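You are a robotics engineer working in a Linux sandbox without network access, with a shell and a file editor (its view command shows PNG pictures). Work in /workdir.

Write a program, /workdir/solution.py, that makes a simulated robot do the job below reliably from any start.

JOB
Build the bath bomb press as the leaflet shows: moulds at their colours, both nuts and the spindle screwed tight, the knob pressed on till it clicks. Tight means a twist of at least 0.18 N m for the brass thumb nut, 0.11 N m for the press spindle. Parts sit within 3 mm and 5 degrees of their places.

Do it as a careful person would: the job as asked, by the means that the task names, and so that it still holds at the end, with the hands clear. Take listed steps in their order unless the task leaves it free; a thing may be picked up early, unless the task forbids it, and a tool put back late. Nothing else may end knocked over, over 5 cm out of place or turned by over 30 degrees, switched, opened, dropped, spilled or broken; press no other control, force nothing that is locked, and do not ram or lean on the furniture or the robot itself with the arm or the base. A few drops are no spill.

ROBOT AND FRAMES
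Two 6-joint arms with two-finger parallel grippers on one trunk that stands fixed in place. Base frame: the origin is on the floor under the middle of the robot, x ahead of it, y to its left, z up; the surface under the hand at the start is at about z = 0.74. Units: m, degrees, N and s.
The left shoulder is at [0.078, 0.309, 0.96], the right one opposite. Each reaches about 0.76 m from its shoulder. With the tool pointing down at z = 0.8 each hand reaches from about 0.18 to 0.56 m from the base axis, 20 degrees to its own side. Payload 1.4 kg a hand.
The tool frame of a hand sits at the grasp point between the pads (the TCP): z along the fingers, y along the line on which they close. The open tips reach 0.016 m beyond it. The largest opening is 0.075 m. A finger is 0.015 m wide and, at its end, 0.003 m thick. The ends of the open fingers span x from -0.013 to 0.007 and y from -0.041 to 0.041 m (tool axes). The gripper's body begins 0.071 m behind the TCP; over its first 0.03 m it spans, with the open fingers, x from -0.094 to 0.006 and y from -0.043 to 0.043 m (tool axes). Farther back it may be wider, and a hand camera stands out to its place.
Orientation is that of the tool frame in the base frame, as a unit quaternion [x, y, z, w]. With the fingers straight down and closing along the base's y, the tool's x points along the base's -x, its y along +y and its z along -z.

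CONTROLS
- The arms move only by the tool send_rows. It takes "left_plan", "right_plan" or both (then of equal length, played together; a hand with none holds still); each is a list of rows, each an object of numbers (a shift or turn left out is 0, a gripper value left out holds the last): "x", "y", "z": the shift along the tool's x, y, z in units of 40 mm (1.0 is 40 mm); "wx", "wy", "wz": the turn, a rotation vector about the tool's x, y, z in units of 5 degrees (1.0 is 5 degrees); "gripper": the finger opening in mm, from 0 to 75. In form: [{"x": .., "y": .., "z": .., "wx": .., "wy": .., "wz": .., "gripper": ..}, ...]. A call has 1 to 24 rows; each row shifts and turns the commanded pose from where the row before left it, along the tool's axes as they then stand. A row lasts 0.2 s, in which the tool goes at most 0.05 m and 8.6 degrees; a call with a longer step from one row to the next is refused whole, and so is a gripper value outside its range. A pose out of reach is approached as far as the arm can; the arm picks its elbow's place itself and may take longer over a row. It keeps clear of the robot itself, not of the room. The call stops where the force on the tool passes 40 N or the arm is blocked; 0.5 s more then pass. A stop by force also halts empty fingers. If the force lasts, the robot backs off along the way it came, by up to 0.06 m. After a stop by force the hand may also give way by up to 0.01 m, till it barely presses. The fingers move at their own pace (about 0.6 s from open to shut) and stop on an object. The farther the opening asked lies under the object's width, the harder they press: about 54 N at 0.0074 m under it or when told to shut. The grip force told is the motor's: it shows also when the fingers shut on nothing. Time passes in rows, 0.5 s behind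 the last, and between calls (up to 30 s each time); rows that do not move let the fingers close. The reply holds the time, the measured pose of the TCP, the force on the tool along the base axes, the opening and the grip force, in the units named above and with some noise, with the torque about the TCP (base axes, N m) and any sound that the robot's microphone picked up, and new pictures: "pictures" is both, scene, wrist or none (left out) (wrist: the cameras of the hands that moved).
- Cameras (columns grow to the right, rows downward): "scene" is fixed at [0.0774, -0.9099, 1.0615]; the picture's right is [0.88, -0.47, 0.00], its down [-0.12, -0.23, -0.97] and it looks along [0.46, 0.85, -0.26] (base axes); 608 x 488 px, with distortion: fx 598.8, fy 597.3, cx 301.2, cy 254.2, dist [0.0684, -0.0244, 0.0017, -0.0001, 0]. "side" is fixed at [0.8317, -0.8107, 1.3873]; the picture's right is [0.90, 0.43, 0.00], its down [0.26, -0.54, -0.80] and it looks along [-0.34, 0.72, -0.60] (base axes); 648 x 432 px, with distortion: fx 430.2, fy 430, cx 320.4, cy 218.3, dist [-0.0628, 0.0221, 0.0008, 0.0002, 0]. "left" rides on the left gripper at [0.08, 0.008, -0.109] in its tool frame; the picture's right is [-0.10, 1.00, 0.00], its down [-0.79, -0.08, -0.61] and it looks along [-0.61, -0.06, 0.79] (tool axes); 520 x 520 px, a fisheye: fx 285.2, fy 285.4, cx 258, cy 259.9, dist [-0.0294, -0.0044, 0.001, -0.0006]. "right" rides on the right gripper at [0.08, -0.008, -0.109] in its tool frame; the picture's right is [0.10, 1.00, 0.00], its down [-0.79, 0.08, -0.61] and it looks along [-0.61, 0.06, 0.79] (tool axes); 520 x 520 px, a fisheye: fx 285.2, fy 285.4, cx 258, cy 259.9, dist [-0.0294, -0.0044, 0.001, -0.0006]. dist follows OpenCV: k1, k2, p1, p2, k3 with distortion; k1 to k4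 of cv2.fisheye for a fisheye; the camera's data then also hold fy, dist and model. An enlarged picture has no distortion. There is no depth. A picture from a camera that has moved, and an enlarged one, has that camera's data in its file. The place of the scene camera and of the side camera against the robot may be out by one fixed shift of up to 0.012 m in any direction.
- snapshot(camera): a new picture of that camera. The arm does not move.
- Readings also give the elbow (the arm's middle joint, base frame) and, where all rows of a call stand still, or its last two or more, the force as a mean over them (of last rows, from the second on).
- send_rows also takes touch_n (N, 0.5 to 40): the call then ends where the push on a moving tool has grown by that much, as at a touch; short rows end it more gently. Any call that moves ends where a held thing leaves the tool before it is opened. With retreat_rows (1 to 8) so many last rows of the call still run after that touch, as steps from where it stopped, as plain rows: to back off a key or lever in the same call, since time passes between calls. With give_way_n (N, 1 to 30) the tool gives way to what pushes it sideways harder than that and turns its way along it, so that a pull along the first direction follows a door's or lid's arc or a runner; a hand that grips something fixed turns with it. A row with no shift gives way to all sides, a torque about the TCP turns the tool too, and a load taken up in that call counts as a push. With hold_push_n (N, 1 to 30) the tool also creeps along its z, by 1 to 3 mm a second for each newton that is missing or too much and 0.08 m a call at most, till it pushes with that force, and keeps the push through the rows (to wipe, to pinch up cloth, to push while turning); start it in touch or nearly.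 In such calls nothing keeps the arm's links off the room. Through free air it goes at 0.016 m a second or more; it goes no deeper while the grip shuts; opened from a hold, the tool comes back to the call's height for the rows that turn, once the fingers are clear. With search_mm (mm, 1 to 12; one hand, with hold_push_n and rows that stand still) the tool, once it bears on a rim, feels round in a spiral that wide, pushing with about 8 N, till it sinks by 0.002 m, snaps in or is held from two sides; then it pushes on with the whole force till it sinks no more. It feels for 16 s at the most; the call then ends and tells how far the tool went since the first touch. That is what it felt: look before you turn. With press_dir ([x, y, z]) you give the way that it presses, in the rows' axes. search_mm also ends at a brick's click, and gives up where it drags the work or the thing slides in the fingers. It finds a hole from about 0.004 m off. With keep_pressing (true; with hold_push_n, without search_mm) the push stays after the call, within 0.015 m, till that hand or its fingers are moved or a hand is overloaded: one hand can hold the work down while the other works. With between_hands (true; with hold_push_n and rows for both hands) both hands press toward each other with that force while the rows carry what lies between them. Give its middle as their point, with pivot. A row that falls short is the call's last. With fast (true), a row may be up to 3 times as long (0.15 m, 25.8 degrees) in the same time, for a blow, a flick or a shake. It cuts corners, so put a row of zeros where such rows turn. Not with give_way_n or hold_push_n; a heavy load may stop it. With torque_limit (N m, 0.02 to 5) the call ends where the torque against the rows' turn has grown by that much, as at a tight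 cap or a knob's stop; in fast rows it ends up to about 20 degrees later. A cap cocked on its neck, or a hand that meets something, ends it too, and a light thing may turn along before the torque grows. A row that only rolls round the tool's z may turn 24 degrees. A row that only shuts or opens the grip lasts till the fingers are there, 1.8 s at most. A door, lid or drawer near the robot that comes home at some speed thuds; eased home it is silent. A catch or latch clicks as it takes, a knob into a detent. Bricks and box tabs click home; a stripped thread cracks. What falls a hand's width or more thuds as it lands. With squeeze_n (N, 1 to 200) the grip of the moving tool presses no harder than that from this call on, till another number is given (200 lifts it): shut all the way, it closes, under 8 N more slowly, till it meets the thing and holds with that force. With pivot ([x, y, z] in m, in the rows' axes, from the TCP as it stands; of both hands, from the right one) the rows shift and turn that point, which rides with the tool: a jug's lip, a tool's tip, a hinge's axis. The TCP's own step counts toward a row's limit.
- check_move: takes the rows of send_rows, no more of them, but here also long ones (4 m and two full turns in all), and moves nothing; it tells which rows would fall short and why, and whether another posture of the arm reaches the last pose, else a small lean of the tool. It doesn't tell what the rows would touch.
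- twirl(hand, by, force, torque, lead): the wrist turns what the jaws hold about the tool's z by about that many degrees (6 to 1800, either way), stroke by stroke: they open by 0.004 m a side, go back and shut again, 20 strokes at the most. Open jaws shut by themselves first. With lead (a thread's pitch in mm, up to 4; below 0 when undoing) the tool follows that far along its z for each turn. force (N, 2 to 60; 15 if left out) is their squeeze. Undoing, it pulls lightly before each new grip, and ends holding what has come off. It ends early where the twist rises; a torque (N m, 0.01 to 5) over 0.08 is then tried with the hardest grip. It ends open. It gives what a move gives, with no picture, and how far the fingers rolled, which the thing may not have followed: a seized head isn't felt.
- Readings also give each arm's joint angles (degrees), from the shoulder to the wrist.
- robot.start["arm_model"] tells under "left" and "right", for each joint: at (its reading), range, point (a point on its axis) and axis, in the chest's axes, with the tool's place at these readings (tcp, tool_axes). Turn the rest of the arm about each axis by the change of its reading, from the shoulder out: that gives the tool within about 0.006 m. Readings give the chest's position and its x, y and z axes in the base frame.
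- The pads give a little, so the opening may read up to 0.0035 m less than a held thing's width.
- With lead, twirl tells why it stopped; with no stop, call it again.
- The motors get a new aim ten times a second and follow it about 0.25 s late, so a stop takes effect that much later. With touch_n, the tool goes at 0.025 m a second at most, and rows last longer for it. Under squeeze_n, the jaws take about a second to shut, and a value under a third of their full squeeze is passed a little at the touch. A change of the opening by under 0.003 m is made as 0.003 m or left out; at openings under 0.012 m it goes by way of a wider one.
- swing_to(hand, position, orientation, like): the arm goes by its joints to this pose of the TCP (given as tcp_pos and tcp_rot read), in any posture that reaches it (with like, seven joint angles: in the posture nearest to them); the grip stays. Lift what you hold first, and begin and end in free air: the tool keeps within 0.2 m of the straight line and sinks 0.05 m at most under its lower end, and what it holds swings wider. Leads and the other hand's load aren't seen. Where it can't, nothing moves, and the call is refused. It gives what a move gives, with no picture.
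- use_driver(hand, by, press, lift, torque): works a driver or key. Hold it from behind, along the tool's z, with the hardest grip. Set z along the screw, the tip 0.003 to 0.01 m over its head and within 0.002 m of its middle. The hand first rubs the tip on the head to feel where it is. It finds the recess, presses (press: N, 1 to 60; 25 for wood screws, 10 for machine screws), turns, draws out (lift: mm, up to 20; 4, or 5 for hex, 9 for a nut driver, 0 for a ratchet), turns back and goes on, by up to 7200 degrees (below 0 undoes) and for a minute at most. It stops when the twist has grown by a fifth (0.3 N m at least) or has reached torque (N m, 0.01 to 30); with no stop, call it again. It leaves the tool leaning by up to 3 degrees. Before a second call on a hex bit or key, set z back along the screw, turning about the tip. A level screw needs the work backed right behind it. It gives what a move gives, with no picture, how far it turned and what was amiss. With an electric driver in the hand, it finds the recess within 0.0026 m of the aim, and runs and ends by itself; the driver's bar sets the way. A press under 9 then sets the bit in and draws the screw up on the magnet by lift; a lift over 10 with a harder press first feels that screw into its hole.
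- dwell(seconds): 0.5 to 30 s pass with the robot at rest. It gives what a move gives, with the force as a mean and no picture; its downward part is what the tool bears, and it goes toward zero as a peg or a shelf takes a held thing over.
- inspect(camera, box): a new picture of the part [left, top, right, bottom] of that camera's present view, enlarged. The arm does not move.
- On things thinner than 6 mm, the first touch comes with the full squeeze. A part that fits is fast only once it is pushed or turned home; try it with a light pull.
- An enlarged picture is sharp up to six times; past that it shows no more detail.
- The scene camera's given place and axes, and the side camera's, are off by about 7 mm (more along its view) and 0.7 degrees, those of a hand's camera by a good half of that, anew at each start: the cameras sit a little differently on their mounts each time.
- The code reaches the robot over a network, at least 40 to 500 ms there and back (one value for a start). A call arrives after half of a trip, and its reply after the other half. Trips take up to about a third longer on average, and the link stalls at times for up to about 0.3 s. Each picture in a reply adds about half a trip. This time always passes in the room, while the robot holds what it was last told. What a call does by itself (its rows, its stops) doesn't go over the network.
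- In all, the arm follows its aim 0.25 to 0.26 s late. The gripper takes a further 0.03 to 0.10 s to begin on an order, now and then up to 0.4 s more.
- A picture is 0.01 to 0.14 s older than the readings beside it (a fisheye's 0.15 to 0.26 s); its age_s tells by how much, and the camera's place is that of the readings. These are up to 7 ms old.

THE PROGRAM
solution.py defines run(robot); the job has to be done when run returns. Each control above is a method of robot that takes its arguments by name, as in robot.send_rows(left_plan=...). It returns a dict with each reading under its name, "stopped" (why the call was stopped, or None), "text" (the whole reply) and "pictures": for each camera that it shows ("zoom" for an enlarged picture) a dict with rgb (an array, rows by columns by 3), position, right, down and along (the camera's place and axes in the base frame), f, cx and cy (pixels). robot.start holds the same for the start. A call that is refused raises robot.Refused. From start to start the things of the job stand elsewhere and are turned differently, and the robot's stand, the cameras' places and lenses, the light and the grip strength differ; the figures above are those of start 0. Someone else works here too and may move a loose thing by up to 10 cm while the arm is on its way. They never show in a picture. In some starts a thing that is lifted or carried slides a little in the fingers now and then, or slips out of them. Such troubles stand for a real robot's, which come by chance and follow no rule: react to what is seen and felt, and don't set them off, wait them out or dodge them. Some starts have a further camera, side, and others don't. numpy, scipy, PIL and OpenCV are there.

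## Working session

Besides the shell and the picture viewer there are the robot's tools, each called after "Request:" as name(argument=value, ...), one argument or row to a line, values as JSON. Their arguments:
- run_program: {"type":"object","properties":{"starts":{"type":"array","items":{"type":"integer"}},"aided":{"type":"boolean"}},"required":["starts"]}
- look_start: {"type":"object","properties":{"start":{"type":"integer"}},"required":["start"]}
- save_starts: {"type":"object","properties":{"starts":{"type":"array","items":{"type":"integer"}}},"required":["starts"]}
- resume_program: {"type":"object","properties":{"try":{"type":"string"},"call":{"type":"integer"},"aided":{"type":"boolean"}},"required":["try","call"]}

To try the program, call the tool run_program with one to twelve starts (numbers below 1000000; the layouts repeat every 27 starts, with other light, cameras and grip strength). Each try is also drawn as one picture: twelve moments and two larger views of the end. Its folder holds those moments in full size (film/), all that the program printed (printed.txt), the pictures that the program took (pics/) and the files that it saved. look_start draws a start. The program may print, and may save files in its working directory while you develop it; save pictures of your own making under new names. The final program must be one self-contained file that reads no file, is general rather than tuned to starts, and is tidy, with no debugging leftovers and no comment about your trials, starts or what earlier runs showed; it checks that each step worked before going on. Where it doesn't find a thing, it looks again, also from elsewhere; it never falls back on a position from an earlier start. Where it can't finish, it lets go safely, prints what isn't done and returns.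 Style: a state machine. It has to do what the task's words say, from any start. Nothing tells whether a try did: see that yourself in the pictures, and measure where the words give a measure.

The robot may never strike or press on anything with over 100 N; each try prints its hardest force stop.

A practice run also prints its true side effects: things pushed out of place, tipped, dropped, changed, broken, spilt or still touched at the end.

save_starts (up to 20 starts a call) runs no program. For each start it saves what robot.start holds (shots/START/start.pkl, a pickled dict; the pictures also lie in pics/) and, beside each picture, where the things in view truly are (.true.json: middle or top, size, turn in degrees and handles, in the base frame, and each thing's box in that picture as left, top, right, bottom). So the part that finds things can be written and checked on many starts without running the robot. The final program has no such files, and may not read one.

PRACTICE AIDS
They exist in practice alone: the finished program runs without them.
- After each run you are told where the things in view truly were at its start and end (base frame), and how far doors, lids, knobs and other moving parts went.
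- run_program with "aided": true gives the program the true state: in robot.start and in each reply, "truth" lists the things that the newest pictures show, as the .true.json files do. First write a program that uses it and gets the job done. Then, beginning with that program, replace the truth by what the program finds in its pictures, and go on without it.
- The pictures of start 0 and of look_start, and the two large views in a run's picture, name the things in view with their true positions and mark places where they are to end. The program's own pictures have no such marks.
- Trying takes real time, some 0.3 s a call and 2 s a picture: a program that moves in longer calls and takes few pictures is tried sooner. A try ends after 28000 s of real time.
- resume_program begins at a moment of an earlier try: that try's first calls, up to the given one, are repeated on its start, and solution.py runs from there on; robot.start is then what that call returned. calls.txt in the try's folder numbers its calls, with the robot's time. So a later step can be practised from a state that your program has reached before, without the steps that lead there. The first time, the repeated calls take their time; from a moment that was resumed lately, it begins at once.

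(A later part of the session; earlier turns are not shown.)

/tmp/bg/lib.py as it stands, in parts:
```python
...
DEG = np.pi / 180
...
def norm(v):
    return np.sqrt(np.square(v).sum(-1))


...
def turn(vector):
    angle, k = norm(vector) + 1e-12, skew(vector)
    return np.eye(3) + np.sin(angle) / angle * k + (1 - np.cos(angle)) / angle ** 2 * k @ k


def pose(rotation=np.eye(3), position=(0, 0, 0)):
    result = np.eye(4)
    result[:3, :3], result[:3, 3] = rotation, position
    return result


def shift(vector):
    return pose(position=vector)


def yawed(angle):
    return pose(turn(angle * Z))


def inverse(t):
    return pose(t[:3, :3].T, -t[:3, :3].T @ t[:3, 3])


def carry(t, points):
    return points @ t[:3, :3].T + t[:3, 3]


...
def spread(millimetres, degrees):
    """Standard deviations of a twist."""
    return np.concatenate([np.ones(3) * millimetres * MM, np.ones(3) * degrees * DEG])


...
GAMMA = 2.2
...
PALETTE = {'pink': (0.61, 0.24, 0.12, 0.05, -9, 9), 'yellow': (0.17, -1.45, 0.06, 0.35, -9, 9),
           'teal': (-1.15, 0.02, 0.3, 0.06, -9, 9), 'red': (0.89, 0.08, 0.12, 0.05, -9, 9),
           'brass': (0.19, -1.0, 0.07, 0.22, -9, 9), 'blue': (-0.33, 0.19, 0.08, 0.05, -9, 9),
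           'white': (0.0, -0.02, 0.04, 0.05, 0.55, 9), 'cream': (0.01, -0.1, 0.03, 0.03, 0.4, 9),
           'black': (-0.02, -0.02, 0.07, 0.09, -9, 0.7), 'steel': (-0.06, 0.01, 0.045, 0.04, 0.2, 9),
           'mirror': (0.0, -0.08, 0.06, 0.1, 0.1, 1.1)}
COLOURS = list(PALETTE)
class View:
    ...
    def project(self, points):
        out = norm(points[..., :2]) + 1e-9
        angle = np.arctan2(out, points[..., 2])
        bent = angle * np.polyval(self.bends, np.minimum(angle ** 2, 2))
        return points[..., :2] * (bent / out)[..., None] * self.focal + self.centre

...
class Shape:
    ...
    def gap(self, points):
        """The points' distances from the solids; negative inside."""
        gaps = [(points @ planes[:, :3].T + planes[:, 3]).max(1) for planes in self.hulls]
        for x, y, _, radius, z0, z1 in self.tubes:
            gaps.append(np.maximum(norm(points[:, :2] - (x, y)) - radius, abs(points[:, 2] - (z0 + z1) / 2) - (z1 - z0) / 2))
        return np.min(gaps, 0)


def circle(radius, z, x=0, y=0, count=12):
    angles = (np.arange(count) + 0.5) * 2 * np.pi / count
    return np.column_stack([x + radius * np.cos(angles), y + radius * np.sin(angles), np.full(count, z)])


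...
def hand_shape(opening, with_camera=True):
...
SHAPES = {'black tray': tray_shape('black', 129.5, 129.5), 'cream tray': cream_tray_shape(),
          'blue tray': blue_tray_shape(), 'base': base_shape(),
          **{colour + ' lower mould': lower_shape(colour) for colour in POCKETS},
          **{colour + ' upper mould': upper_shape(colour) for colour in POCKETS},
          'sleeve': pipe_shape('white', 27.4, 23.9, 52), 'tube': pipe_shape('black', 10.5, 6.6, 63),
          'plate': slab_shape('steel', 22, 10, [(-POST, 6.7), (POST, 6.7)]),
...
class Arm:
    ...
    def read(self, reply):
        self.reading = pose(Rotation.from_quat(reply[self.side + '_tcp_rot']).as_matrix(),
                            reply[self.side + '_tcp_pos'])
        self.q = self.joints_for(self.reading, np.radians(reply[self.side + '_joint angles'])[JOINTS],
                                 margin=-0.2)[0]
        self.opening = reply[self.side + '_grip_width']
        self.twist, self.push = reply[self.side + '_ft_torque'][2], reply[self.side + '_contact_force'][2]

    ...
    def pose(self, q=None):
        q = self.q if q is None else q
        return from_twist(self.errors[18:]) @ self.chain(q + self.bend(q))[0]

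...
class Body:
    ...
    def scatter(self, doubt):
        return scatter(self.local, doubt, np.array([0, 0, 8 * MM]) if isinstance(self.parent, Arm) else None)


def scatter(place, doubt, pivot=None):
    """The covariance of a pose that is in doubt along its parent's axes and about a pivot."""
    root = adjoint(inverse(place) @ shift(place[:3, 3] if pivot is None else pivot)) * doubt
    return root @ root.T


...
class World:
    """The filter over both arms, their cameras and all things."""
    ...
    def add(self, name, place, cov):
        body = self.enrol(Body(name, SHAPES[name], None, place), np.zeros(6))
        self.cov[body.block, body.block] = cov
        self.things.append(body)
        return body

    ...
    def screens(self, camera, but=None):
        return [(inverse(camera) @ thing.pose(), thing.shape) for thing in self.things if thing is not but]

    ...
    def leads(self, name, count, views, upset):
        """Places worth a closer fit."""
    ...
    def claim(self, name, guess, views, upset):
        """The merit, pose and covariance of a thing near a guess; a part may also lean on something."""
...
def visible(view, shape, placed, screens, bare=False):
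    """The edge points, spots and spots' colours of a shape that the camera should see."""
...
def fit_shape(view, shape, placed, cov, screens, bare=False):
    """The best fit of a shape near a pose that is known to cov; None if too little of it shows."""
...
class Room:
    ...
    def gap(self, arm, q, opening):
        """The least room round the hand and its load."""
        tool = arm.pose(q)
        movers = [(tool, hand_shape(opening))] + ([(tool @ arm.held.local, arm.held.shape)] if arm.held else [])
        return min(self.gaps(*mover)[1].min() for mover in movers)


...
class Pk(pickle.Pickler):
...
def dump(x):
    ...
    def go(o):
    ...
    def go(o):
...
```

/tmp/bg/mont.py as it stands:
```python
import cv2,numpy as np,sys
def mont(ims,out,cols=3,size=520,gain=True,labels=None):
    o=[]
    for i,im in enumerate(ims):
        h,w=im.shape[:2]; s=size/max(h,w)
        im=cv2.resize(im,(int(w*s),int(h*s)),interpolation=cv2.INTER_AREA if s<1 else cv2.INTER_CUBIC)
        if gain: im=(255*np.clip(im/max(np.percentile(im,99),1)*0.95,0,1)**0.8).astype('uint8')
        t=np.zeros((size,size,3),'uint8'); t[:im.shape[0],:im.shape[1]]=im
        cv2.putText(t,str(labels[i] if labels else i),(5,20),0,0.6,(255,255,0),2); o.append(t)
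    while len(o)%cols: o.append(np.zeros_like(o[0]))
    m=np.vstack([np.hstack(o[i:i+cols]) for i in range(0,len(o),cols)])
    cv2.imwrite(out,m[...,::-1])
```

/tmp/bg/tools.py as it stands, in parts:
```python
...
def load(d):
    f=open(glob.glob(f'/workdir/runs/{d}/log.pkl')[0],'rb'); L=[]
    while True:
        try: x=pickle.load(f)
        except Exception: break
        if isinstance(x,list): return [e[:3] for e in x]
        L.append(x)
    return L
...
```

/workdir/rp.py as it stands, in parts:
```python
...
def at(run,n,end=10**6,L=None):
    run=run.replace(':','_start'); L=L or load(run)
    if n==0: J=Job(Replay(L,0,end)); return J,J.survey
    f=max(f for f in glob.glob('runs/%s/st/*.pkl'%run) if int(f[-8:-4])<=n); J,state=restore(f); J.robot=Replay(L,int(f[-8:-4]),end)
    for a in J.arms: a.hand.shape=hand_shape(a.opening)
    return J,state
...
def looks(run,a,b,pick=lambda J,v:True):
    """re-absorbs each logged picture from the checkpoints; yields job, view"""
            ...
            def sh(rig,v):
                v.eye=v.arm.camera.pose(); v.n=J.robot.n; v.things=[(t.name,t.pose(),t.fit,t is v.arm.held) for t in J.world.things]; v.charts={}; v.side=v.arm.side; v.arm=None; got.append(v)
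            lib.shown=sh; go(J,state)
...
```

```bash
cd /workdir; export OMP_NUM_THREADS=1; cat > t36.py <<'E'
from tools import *
from lib import *
out=[]
for run in ['022_start27','022_start28','022_start29','022_start51','020_start36','020_start27','020_start29','020_start51']:
    L=load(run); W=World(L[0][2]); l,r_=W.arms; best=[]
    for i,(n,k,r) in enumerate(L[1:],1):
        if n!='send_rows': continue
        for a in W.arms: a.read(r)
        A,B=hand_shape(l.opening),hand_shape(r_.opening); T=inverse(l.reading)@r_.reading
        g=min(A.gap(carry(T,B.cloud)).min(),B.gap(carry(inverse(T),A.cloud)).min())
        why=[str(v) for x,v in r.items() if 'out of reach' in x]
        if why and 'other' in why[0] or g<0.075: best.append((round(g*1000),i,why[0][:70] if why else ''))
    seen=set(); print(run,[b for b in sorted(best) if (b[0]//4,bool(b[2])) not in seen and not seen.add((b[0]//4,bool(b[2])))])
E
python t36.py; cat > t37.py <<'E'
from rp import *
J,state=at('022:28',518,524); lib.shown=lambda *a:None; lib.note=lambda *a:None; got={}
class Stop(Exception): pass
of=World.find
def f(s,names,views,*a,**k): got['v']=views; of(s,[],views); raise Stop
World.find=f
try: go(J,state)
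except Stop: pass
W=J.world; V=got['v']; S=SHAPES['bar']
g=shift((0.406,-0.462,0.755))@yawed(-0.03)@pose(turn(90*DEG*Y))
for v in V:
    ft=fit_shape(v,S,inverse(v.eye)@g,scatter(g,spread((8,20,2),(1,1,4))),v.screens+W.screens(v.eye)); print(ft.share,ft.colour,ft.count,ft.surprise,(v.eye@ft.placed)[:3,3]*1000,(v.eye@ft.placed)[:3,2])
print(W.claim('bar',g,V,True)[:2])
for p in W.leads('bar',1,V,True):
    m,q,_=W.claim('bar',p,V,True); print(p[:3,3]*1000,p[:3,2],round(m,2),q[:3,3]*1000,q[:3,2])
ims=[]
for v in V:
    im=v.rgb.copy(); ft=fit_shape(v,S,inverse(v.eye)@g,scatter(g,spread((8,20,2),(1,1,4))),v.screens+W.screens(v.eye)); e,s,c=visible(v,S,ft.placed,v.screens)
    im=cv2.resize(im,None,fx=1.5,fy=1.5,interpolation=cv2.INTER_CUBIC)
    for P,col in (e[:,:3],(0,255,0)),(s,(0,0,255)):
        for u in v.project(carry(ft.placed,P)): cv2.circle(im,tuple(int(x*1.5+0.75) for x in u),1,col,-1)
    ims.append(im)
mont(ims,'v/a.png',2,780,gain=False)
E
python t37.py
```

```text
022_start27 [(31, 445, ''), (31, 448, 'row 1 (row 1: the arm would meet the other arm; short by 0.008 m and 1'), (32, 449, 'row 1 (row 1: the arm would meet the other arm; short by 0.009 m and 0'), (35, 379, ''), (36, 383, ''), (40, 442, '')]
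022_start28 [(19, 365, ''), (28, 364, 'row 12 (row 12: the arm would meet the other arm; short by 0.004 m and'), (30, 407, ''), (33, 410, ''), (36, 421, '')]
022_start29 [(39, 380, ''), (41, 367, ''), (44, 376, '')]
022_start51 [(30, 386, ''), (33, 388, ''), (37, 443, ''), (41, 445, ''), (45, 459, '')]
020_start36 [(24, 621, ''), (30, 539, ''), (32, 501, ''), (36, 542, ''), (40, 394, ''), (44, 404, ''), (48, 396, ''), (52, 470, ''), (56, 554, ''), (60, 599, ''), (68, 4, '')]
020_start27 []
020_start29 [(38, 439, ''), (40, 425, ''), (44, 428, '')]
020_start51 []
0.7050198606899838 0.31105855 144 2.384080855285927 [ 397.51 -464.03  756.27] [ 1.   -0.04  0.01]
0.8855983937918124 0.3573256 110 1.6588305987294014 [ 399.19 -461.2   754.32] [ 1.   -0.03  0.02]
(np.float64(0.5057866351036534), array([[ 0.01,  0.03,  1.  ,  0.4 ],
       [-0.  ,  1.  , -0.03, -0.46],
       [-1.  , -0.  ,  0.01,  0.75],
       [ 0.  ,  0.  ,  0.  ,  1.  ]]))
[ 413. -418.  757.] [1. 0. 0.] 0.49 [ 400.05 -461.01  754.47] [ 1.   -0.03  0.01]
[ 418.98 -338.49  757.  ] [-1.    0.07  0.  ] 0.53 [ 430.74 -340.42  758.32] [-0.99  0.04 -0.15]
[ 418.98 -358.49  757.  ] [-1.    0.07  0.  ] 0.51 [ 430.21 -359.28  757.74] [-0.99  0.04 -0.15]
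[ 413. -354.  757.] [1. 0. 0.] 0.35 [ 402.58 -368.62  755.88] [ 1.   -0.03  0.01]
[ 401. -354.  757.] [1. 0. 0.] 0.31 [ 401.17 -365.14  756.92] [ 1.   -0.03  0.01]
[ 422.98 -542.49  757.  ] [-1.    0.07  0.  ] 0.19 [ 422.98 -542.49  757.  ] [-1.    0.07  0.  ]
[ 430.93 -358.97  757.  ] [-0.99  0.14  0.  ] 0.24 [ 430.93 -358.97  757.  ] [-0.99  0.14  0.  ]
[ 430.93 -346.97  757.  ] [-0.99  0.14  0.  ] 0.28 [ 430.93 -346.97  757.  ] [-0.99  0.14  0.  ]
[ 414.98 -418.49  757.  ] [-1.    0.07  0.  ] 0.51 [ 412.69 -461.33  754.88] [-1.    0.03 -0.01]
[ 405.02 -338.49  757.  ] [1.   0.07 0.  ] 0.56 [ 405.9  -360.43  757.33] [ 0.95 -0.03  0.32]
[ 413. -406.  757.] [1. 0. 0.] 0.27 [ 413. -406.  757.] [1. 0. 0.]
[ 410.93 -550.97  757.  ] [-0.99  0.14  0.  ] 0.41 [ 412.14 -487.8   753.49] [-1.    0.03 -0.01]
[ 418.98 -398.49  757.  ] [-1.    0.07  0.  ] 0.5 [ 412.48 -457.42  757.68] [-1.    0.04 -0.04]
[ 418.98 -462.49  757.  ] [-1.    0.07  0.  ] 0.51 [ 413.37 -461.69  754.44] [-1.    0.03 -0.01]
[ 397. -462.  757.] [1. 0. 0.] 0.5 [ 398.31 -461.25  755.1 ] [ 1.   -0.03  0.01]
[ 418.98 -438.49  757.  ] [-1.    0.07  0.  ] 0.51 [ 413.25 -461.59  754.55] [-1.    0.03 -0.01]
[ 401. -434.  757.] [1. 0. 0.] 0.51 [ 398.75 -461.04  754.66] [ 1.   -0.03  0.01]
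[ 418.98 -390.49  757.  ] [-1.    0.07  0.  ] 0.43 [ 414.27 -438.54  753.27] [-1.    0.03 -0.01]
[ 409. -378.  757.] [1. 0. 0.] 0.29 [ 409. -378.  757.] [1. 0. 0.]
[ 401. -418.  757.] [1. 0. 0.] 0.51 [ 398.68 -460.96  754.74] [ 1.   -0.03  0.01]
```

View /workdir/v/a.png

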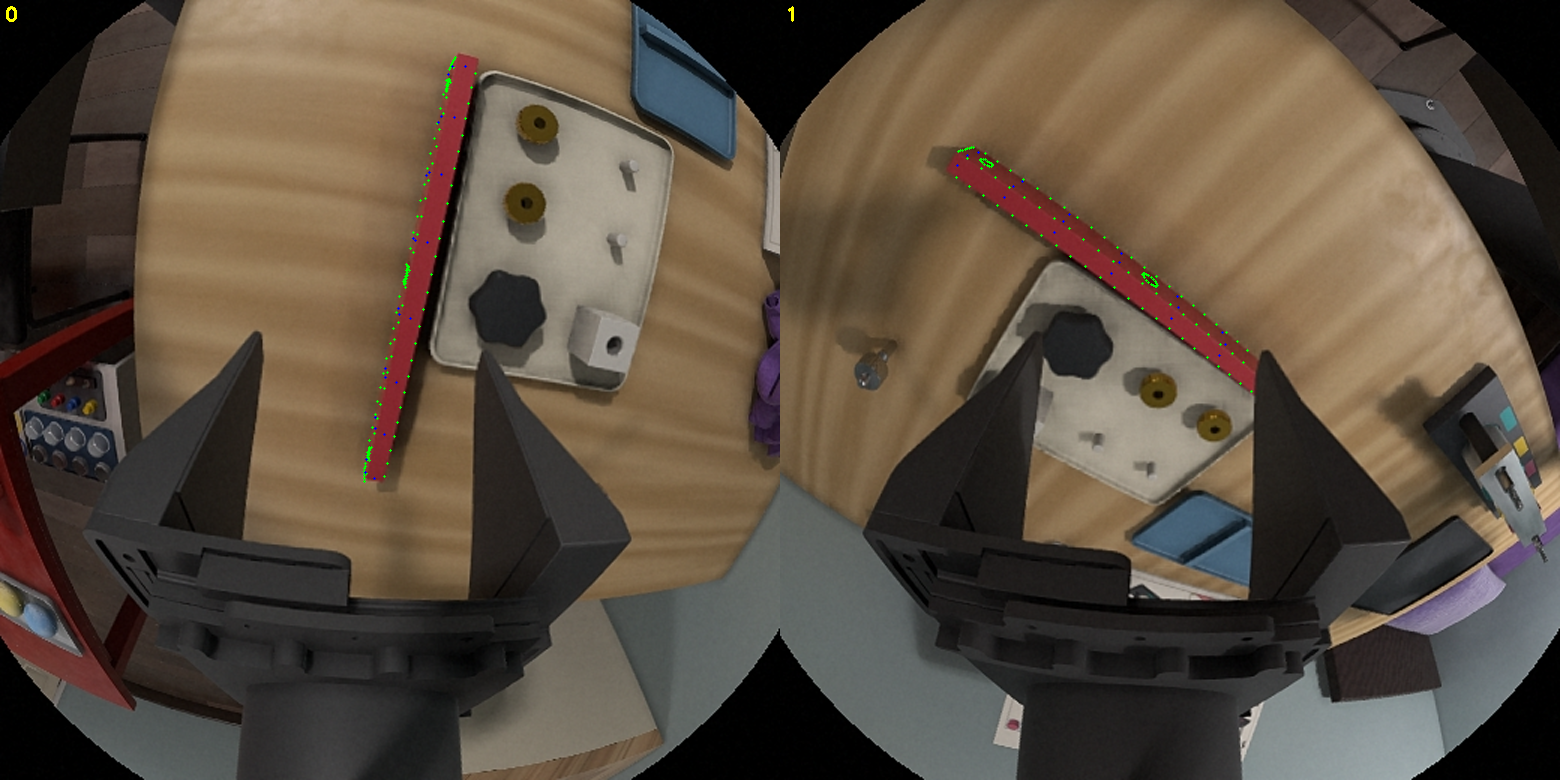

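```bash
cd /workdir; export OMP_NUM_THREADS=1; cat > t38.py <<'E'
from rp import *
import sys
for run in sys.argv[1:]:
    V=looks(run,18,900); S=[]
    for v in V:
        logs=np.log(v.light)/GAMMA; ref=np.median(logs[395:500:3,200:330:3],axis=(0,1)); logs=logs-ref
        for name,P,fit,held in v.things:
            if fit and fit.share>0.62 and fit.count>40 and fit.surprise<20:
                scr=v.screens+[(inverse(v.eye)@Q,SHAPES[n]) for n,Q,_,_ in v.things if Q is not P]
                e,s,c=visible(v,SHAPES[name],fit.placed,scr)
                if len(s):
                    u=np.round(v.project(carry(fit.placed,s))).astype(int).clip(0,519); l=logs[u[:,1],u[:,0]]
                    for k in set(c): m=l[c==k]; S.append((run,v.side,v.n,name,COLOURS[k],np.median(m[:,0]-m[:,1]),np.median(m[:,2]-m[:,1]),np.median(m.mean(1)),ref.mean(),fit.colour,fit.share,norm(fit.placed[:3,3])))
    pickle.dump(S,open('/tmp/C%s.pkl'%run,'wb'))
E
(timeout 570 python t38.py 022:27 022:28 020:36 020:29 >/tmp/f1.txt 2>&1 &); timeout 570 python t38.py 022:29 022:51 020:27 2>&1 | tail -3; sleep 20; tail -3 /tmp/f1.txt; ls /tmp/C0*
```

```text
diverged at 161: send_rows snapshot
diverged at 173: send_rows snapshot
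diverged at 179: send_rows snapshot
    view.eye = view.arm.pose(view.q) @ view.arm.camera.local
               ^^^^^^^^^^^^^
AttributeError: 'NoneType' object has no attribute 'pose'
/tmp/C020:27.pkl
/tmp/C022:27.pkl
/tmp/C022:29.pkl
/tmp/C022:51.pkl
```

```bash
cd /workdir; export OMP_NUM_THREADS=1; sed -i "s/v.arm=None; got.append(v)/got.append(v)/" rp.py; (timeout 570 python t38.py 022:28 020:29 >/tmp/f1.txt 2>&1 &); timeout 570 python t38.py 020:36 >/dev/null 2>&1; sleep 45; ls /tmp/C0*; cat > t39.py <<'E'
from tools import *
from lib import PALETTE
S=[s for f in sorted(glob.glob('/tmp/C0*')) for s in pickle.load(open(f,'rb'))]
for c in PALETTE:
    print(c,PALETTE[c])
    o=[]
    for key in sorted({s[:2] for s in S}):
        A=np.array([s[5:] for s in S if s[4]==c and s[:2]==key])
        if len(A)>4: o.append('%s%s %.2f %.2f L%.1f c%.2f'%(key[0][4:],key[1][0],*np.median(A[:,:3],0),np.median(A[:,4])))
    print('   ',' | '.join(o))
    A=np.array([s[5:] for s in S if s[4]==c]); print('    pct',np.percentile(A[:,[0,1,2,4]],[2,10,50,90,98],axis=0).T.round(2).tolist())
E
python t39.py
```

```text
/tmp/C020:27.pkl
/tmp/C020:36.pkl
/tmp/C022:27.pkl
/tmp/C022:29.pkl
/tmp/C022:51.pkl
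pink (0.61, 0.24, 0.12, 0.05, -9, 9)
    27l 0.58 0.25 L1.2 c0.96 | 36l 0.58 0.24 L1.0 c0.98 | 36r 0.55 0.22 L0.7 c0.96 | 27l 0.57 0.24 L1.0 c0.99 | 27r 0.52 0.26 L1.2 c0.94 | 29l 0.59 0.25 L1.0 c0.98 | 29r 0.56 0.24 L1.1 c0.97 | 51l 0.58 0.23 L0.9 c0.91 | 51r 0.59 0.24 L0.8 c0.99
    pct [[0.45, 0.52, 0.58, 0.65, 0.7], [0.18, 0.21, 0.24, 0.28, 0.3], [0.26, 0.51, 0.94, 1.49, 1.62], [0.68, 0.84, 0.98, 1.0, 1.0]]
yellow (0.17, -1.45, 0.06, 0.35, -9, 9)
    27l 0.16 -1.40 L0.7 c0.99 | 36l 0.16 -1.30 L0.7 c0.98 | 36r 0.15 -0.98 L1.1 c0.96 | 27l 0.16 -1.36 L0.7 c0.99 | 27r 0.16 -1.00 L0.8 c0.96 | 29l 0.17 -1.29 L0.8 c0.98 | 29r 0.18 -1.10 L0.8 c0.97 | 51l 0.16 -1.35 L0.9 c0.95 | 51r 0.14 -1.30 L0.2 c0.99
    pct [[0.09, 0.12, 0.16, 0.19, 0.22], [-1.61, -1.46, -1.3, -1.01, -0.73], [-0.1, 0.21, 0.7, 1.17, 1.36], [0.72, 0.86, 0.98, 1.0, 1.0]]
teal (-1.15, 0.02, 0.3, 0.06, -9, 9)
    27l -1.07 0.02 L0.7 c0.99 | 36l -0.96 0.02 L0.8 c0.99 | 36r -0.91 0.03 L0.9 c0.96 | 27l -1.03 0.03 L0.7 c0.99 | 27r -0.93 0.03 L0.8 c0.96 | 29l -0.99 0.03 L0.9 c0.99 | 29r -0.99 0.01 L0.7 c0.99 | 51l -1.12 0.03 L0.6 c0.98 | 51r -1.07 0.05 L0.2 c0.99
    pct [[-1.29, -1.21, -1.03, -0.83, -0.63], [-0.01, 0.01, 0.03, 0.06, 0.09], [-0.05, 0.14, 0.71, 1.08, 1.26], [0.72, 0.89, 0.99, 1.0, 1.0]]
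red (0.89, 0.08, 0.12, 0.05, -9, 9)
    36l 0.89 0.08 L0.4 c0.75 | 36r 0.81 0.07 L0.5 c0.71 | 27l 0.75 0.05 L0.6 c0.67 | 27r 0.94 0.10 L0.6 c0.79 | 29l 0.73 0.06 L0.6 c0.68 | 29r 0.93 0.10 L0.4 c0.79 | 51l 0.72 0.06 L0.6 c0.59 | 51r 0.81 0.08 L0.5 c0.66
    pct [[0.45, 0.58, 0.83, 0.95, 0.98], [-0.02, 0.03, 0.08, 0.12, 0.13], [0.14, 0.29, 0.53, 1.01, 1.29], [0.22, 0.43, 0.71, 0.85, 0.94]]
brass (0.19, -1.0, 0.07, 0.22, -9, 9)
    27l 0.17 -0.68 L0.6 c0.74 | 27r 0.16 -1.03 L0.0 c0.87 | 36l 0.18 -0.79 L0.3 c0.77 | 36r 0.24 -1.06 L-0.1 c0.81 | 27l 0.17 -0.77 L0.5 c0.79 | 27r 0.24 -0.99 L0.5 c0.82 | 29l 0.16 -0.77 L0.4 c0.80 | 29r 0.18 -1.06 L0.0 c0.78 | 51l 0.19 -0.91 L-0.4 c0.75 | 51r 0.19 -0.80 L0.2 c0.70
    pct [[0.07, 0.13, 0.19, 0.28, 0.3], [-1.14, -1.09, -0.93, -0.48, -0.33], [-0.78, -0.67, 0.1, 1.51, 1.88], [0.22, 0.45, 0.77, 0.89, 0.93]]
blue (-0.33, 0.19, 0.08, 0.05, -9, 9)
    27l -0.31 0.18 L0.5 c0.99 | 27r -0.31 0.19 L0.4 c0.98 | 29l -0.32 0.18 L0.5 c0.94 | 29r -0.33 0.20 L0.4 c0.98 | 51l -0.31 0.19 L0.6 c0.93 | 51r -0.29 0.20 L0.5 c0.88
    pct [[-0.4, -0.36, -0.31, -0.26, -0.03], [0.1, 0.16, 0.19, 0.24, 0.26], [-0.47, -0.14, 0.52, 0.96, 1.11], [0.49, 0.76, 0.96, 1.0, 1.0]]
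white (0.0, -0.02, 0.04, 0.05, 0.55, 9)
    27l -0.03 -0.00 L1.3 c0.87 | 36l -0.00 -0.01 L1.3 c0.84 | 27l -0.01 -0.01 L1.3 c0.84 | 29l -0.00 -0.00 L1.3 c0.83 | 51l -0.03 0.00 L1.3 c0.79
    pct [[-0.09, -0.07, -0.01, 0.02, 0.04], [-0.06, -0.04, -0.01, 0.03, 0.06], [0.82, 1.02, 1.29, 1.54, 1.88], [0.54, 0.65, 0.83, 0.92, 0.95]]
cream (0.01, -0.1, 0.03, 0.03, 0.4, 9)
    36r 0.02 -0.10 L1.1 c0.98 | 27r 0.03 -0.09 L1.3 c0.94 | 29r 0.01 -0.09 L1.1 c0.86 | 51r 0.02 -0.10 L1.1 c0.91
    pct [[-0.03, -0.01, 0.02, 0.04, 0.05], [-0.12, -0.11, -0.09, -0.05, -0.03], [0.95, 1.0, 1.13, 1.47, 1.64], [0.58, 0.76, 0.93, 0.98, 1.0]]
black (-0.02, -0.02, 0.07, 0.09, -9, 0.7)
    27l -0.02 0.05 L0.3 c0.89 | 27r -0.04 -0.02 L-0.2 c0.92 | 36l -0.01 0.03 L0.2 c0.93 | 36r -0.03 0.05 L0.3 c0.98 | 27l -0.03 0.05 L0.3 c0.95 | 27r -0.03 0.03 L0.1 c0.80 | 29l -0.02 0.04 L0.3 c0.86 | 29r -0.04 0.04 L0.0 c0.89 | 51l -0.04 0.07 L0.4 c0.95 | 51r -0.03 0.02 L-0.0 c0.90
    pct [[-0.1, -0.06, -0.03, 0.02, 0.07], [-0.1, -0.03, 0.04, 0.11, 0.13], [-0.41, -0.24, 0.23, 0.63, 0.83], [0.2, 0.58, 0.93, 0.99, 1.0]]
steel (-0.06, 0.01, 0.045, 0.04, 0.2, 9)
    27l 0.01 -0.02 L1.0 c0.57 | 36l 0.01 -0.02 L0.9 c0.61 | 36r -0.02 0.00 L0.6 c0.64 | 27l 0.02 -0.02 L1.0 c0.51 | 27r -0.04 0.01 L0.9 c0.77 | 29l -0.01 -0.02 L0.9 c0.66 | 29r -0.03 0.01 L0.9 c0.85 | 51l -0.02 -0.00 L1.0 c0.56 | 51r -0.01 0.00 L0.6 c0.43
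    pct [[-0.12, -0.09, -0.01, 0.1, 0.14], [-0.06, -0.05, -0.0, 0.04, 0.06], [-0.42, 0.42, 0.83, 1.44, 1.58], [0.03, 0.22, 0.63, 0.87, 0.93]]
mirror (0.0, -0.08, 0.06, 0.1, 0.1, 1.1)
    36r 0.08 -0.17 L0.6 c0.84 | 27r 0.11 -0.22 L0.7 c0.86 | 51r 0.17 -0.14 L0.6 c0.24
    pct [[-0.0, 0.03, 0.1, 0.42, 0.44], [-0.25, -0.21, -0.15, -0.1, -0.04], [0.41, 0.45, 0.64, 0.86, 1.0], [0.02, 0.02, 0.83, 0.89, 0.91]]
```

```bash
cd /workdir; tail -2 /tmp/f1.txt; ls /tmp/C0*; python t39.py | grep -A2 "^red\|^mirror\|^steel"
```

```text
/tmp/C020:27.pkl
/tmp/C020:36.pkl
/tmp/C022:27.pkl
/tmp/C022:29.pkl
/tmp/C022:51.pkl
red (0.89, 0.08, 0.12, 0.05, -9, 9)
    36l 0.89 0.08 L0.4 c0.75 | 36r 0.81 0.07 L0.5 c0.71 | 27l 0.75 0.05 L0.6 c0.67 | 27r 0.94 0.10 L0.6 c0.79 | 29l 0.73 0.06 L0.6 c0.68 | 29r 0.93 0.10 L0.4 c0.79 | 51l 0.72 0.06 L0.6 c0.59 | 51r 0.81 0.08 L0.5 c0.66
    pct [[0.45, 0.58, 0.83, 0.95, 0.98], [-0.02, 0.03, 0.08, 0.12, 0.13], [0.14, 0.29, 0.53, 1.01, 1.29], [0.22, 0.43, 0.71, 0.85, 0.94]]
--
steel (-0.06, 0.01, 0.045, 0.04, 0.2, 9)
    27l 0.01 -0.02 L1.0 c0.57 | 36l 0.01 -0.02 L0.9 c0.61 | 36r -0.02 0.00 L0.6 c0.64 | 27l 0.02 -0.02 L1.0 c0.51 | 27r -0.04 0.01 L0.9 c0.77 | 29l -0.01 -0.02 L0.9 c0.66 | 29r -0.03 0.01 L0.9 c0.85 | 51l -0.02 -0.00 L1.0 c0.56 | 51r -0.01 0.00 L0.6 c0.43
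    pct [[-0.12, -0.09, -0.01, 0.1, 0.14], [-0.06, -0.05, -0.0, 0.04, 0.06], [-0.42, 0.42, 0.83, 1.44, 1.58], [0.03, 0.22, 0.63, 0.87, 0.93]]
mirror (0.0, -0.08, 0.06, 0.1, 0.1, 1.1)
    36r 0.08 -0.17 L0.6 c0.84 | 27r 0.11 -0.22 L0.7 c0.86 | 51r 0.17 -0.14 L0.6 c0.24
    pct [[-0.0, 0.03, 0.1, 0.42, 0.44], [-0.25, -0.21, -0.15, -0.1, -0.04], [0.41, 0.45, 0.64, 0.86, 1.0], [0.02, 0.02, 0.83, 0.89, 0.91]]
```

```bash
cd /workdir; pkill -f t38.py; export OMP_NUM_THREADS=1; cat >> t37.py <<'E'
for v in V:
    ft=fit_shape(v,S,inverse(v.eye)@g,scatter(g,spread((8,20,2),(1,1,4))),v.screens+W.screens(v.eye)); e,s,c=visible(v,S,ft.placed,v.screens)
    logs=np.log(v.light)/GAMMA; ref=np.median(logs[395:500:3,200:330:3],axis=(0,1)); logs=logs-ref
    u=np.round(v.project(carry(ft.placed,s))).astype(int); l=logs[u[:,1],u[:,0]]; print(np.exp(ref),np.c_[l[:,0]-l[:,1],l[:,2]-l[:,1]].T)
E
python t37.py | tail -4
```

```text
[44.2  43.91 43.43] [[ 0.41  0.7   0.71  0.69  0.6   0.6   0.58  0.57  0.5   0.51  0.35  0.45  0.44  0.41  0.47  0.43  1.07  1.13  1.16  1.12  1.09  1.07  1.01  1.  ]
 [-0.22 -0.12 -0.12 -0.15 -0.16 -0.17 -0.19 -0.21 -0.23 -0.21 -0.26 -0.26 -0.23 -0.24 -0.24 -0.24  0.11  0.16  0.15  0.15  0.12  0.14  0.11  0.13]]
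[38.78 36.82 36.24] [[ 0.77  0.77  0.85  0.84  0.73  0.72  0.72  0.69  0.75  0.68  0.66  0.55  1.09  1.07  1.06  1.05  0.98  0.99]
 [-0.13 -0.11 -0.08 -0.11 -0.12 -0.13 -0.16 -0.16 -0.13 -0.16 -0.15 -0.2   0.16  0.16  0.14  0.14  0.11  0.14]]
```

```bash
cd /workdir; awk '$1>=98 && $1<=116' runs/022_start29/notes.txt | cut -c1-150 | grep -v "route\|align"; echo; awk '$1>=305 && $1<=326' runs/022_start51/notes.txt | cut -c1-150 | grep -v "route\|align"; grep -h "found bar" runs/022_start28/notes.txt | head -1; grep -h "entered" runs/022*/notes.txt | awk '{print $0}' | tr -d '[]' | awk '{n++; if ($6>-2.5) f++} END {print n, f}'; grep -h "ticked" runs/022_start51/notes.txt
```

```text
  98  182     look l base:0.73 plow:0.70
  98  182 == enter pink lower mould left
 100  184     look l base:0.76 plow:0.68
 102  187   shifted pink lower mould [-0.08 -1.34 -1.2  -0.91 -0.43  0.07] 0.72 0.83
 102  187     look l base:0.78 plow:0.83
 102  187   entered [ 1.64 -0.52 -6.08  0.15 -0.99  0.18]
 102  187 == lower pink lower mould left
 104  189   shifted base [ 0.71  1.14  0.35 -0.07 -0.    0.2 ] 0.52 0.76
 104  189     look l base:0.76 plow:0.88
 104  189   seated [ 1.6  -1.34 -1.37  0.15 -0.91 -0.41]
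 104  189 == release pink lower mould left
 107  193   shifted pink lower mould [ 0.62 -1.88 -4.34 -2.32 -1.46  0.79] 0.71 0.83
 107  193     look l base:0.70 plow:0.83
 107  193   sits [ 3.6  -1.79 -5.79] 3.6
 107  193 TROUBLE the pink lower mould does not sit in its place
 107  193 == recover pink lower mould left
 110  197   shifted pink lower mould [-1.33 -0.8  -1.44 -1.52  1.41 -1.95] 0.78 0.88
 110  197     look l plow:0.88
 110  197 == choose pink lower mould left
 110  197   sits [ 3.74 -3.26 -7.33] 4.6
 110  197 == plan pink lower mould left
 110  197   plan left True 0.17 0.45 [ 0.26  0.   -0.97] [306.08  53.11 745.61] [-0.07  0.04  1.  ]
 110  197 == grasp pink lower mould left
 112  223   shifted pink lower mould [ 1.38  0.32 -0.04 -0.51  0.03  0.06] 0.61 0.88
 112  223     look l plow:0.88
 112  223   at grasp [ -0.4   -2.85 -52.25   0.05   0.46   0.31]
 114  225     look l plow:0.84
 114  225   at grasp [  1.49   1.3  -25.67  -0.45   0.76   0.39]
 116  228   shifted pink lower mould [-0.96 -1.09  0.14 -0.05  0.11  0.07] 0.51 0.79
 116  228     look l plow:0.79
 116  228   at grasp [ 0.48  0.71  0.35 -0.2  -0.2  -0.06]

 305  453     look r base:0.82 tube:0.85
 307  455     look r base:0.81 tube:0.84
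 307  455   entered [-0.85 -1.06 -5.78 -0.09  0.13  0.03]
 309  457     look r base:0.82 tube:0.84
 313  461     look r base:0.82 tube:0.88
 313  461   entered [ 0.43  0.1  -7.49  0.25 -0.08  0.11]
 313  461 == lower tube right
 315  465   shifted tube [ 3.39 -0.95 -0.19 -0.58 -2.3  -0.04] 0.7 0.79
 315  465     look r base:0.73 tube:0.79
 315  465   seated [ 0.22 -4.16 -0.07 -2.24  0.27 -0.16]
 315  465 == release tube right
 318  468     look r base:0.79 tube:0.83
 318  468   sits [-0.11 -4.89 -1.05] 1.9
 318  468 TROUBLE the tube does not sit in its place
 318  468 == recover tube right
 321  472     look r tube:0.72
 321  472 == choose tube right
 321  472   sits [-0.17 -5.18 -0.55] 2.8
 321  472 == plan tube right
 321  472   plan right True 1.3 0.2 [ 0.34  0.   -0.94] [ 298.13 -132.68  759.75] [-0.   -0.05  1.  ]
 321  472 == grasp tube right
 324  482     look r tube:0.73
 324  482   at grasp [ -2.12   1.18 -48.98  -1.14   1.25  -0.17]
 326  484     look r tube:0.81
 326  484   at grasp [  0.12  -0.98 -29.14  -0.35   0.16   0.19]
  18   28   found bar 0.52 [ 685.03 -155.54  749.76] [0.07 0.05 1.  ]
69 
  61  116   ticked [  0.49 -77.08  -5.54]
  81  141   ticked [-0.11  0.11 -5.46]
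 102  169   ticked [ 0.7  77.46 -4.77]
 142  226   ticked [ -1.12 -76.86  -0.24]
 167  258   ticked [-0.64  0.24 -0.16]
 193  292   ticked [-0.16 77.89  0.2 ]
 216  322   ticked [ -0.16 -76.9   26.  ]
 241  356   ticked [-0.67 -0.03 26.05]
 265  388   ticked [-1.02 78.12 26.02]
 291  428   ticked [   0.59 -137.41    0.2 ]
 349  512   ticked [ -0.36 137.09   0.08]
 406  578   ticked [-0.21  0.84 63.24]
 462  652   ticked [-0.7  -0.25 95.87]
 544  810   ticked [  -0.21 -136.09  110.17]
 613  947   ticked [ -0.62 137.77 109.42]
 690 1097   ticked [-0.41 -0.48 73.86]
 721 1138   ticked [ -1.37  -0.57 124.29]
```

```bash
cd /workdir && ls && wc -l src/* && cat build.sh && cat ed.py
```

```text
bak
build.sh
cal0.pkl
cal13.pkl
calib.py
cl.py
dims.py
e6.py
e7.py
e8.py
ed.py
exp_head.py
fake.py
fing.py
hooks.txt
kin.py
lib.py
mont.py
old
ov.py
pics
rp.py
runs
shapes0.py
shots
solution.py
src
start0
t10.py
t11.py
t12.py
t13.py
t14.py
t15.py
t16.py
t17.py
t18.py
t19.py
t2.py
t20.py
t21.py
t22.py
t23.py
t24.py
t25.py
t26.py
t27.py
t28.py
t29.py
t3.py
t30.py
t31.py
t32.py
t33.py
t34.py
t35.py
t36.py
t37.py
t38.py
t39.py
t4.py
t5.py
t6.py
t7.py
t8.py
t9.py
tools.py
truth.py
v
vis.py
    90 src/dev.py
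    21 src/p0_head.py
    74 src/p1_geo.py
   188 src/p2_parts.py
   129 src/p2_shape.py
   105 src/p2_view.py
   150 src/p3_arm.py
   416 src/p4_world.py
   319 src/p5_plan.py
   147 src/p6_rig.py
   580 src/p7_job.py
    11 src/p8_run.py
  2230 total
#!/bin/bash
# usage: build.sh [STOP_AT] [RESUME]
cd /workdir; cat src/p0_head.py src/p1_geo.py src/p2_view.py src/p2_shape.py src/p2_parts.py src/p3_arm.py src/p4_world.py src/p[5-9]*.py src/dev.py > lib.py
echo "STOP_AT, RESUME = '$1', '$2'" >> lib.py
def sub(f,a,b,n=1):
    f='/workdir/src/'+f if '/' not in f else f
    s=open(f).read(); assert a in s,(f,a); open(f,'w').write(s.replace(a,b) if n==0 else s.replace(a,b,n))
def cut(f,a,b,new):
    f='/workdir/src/'+f if '/' not in f else f
    s=open(f).read(); i=s.index(a); j=s.index(b,i) if b else len(s); open(f,'w').write(s[:i]+new+s[j:])
```

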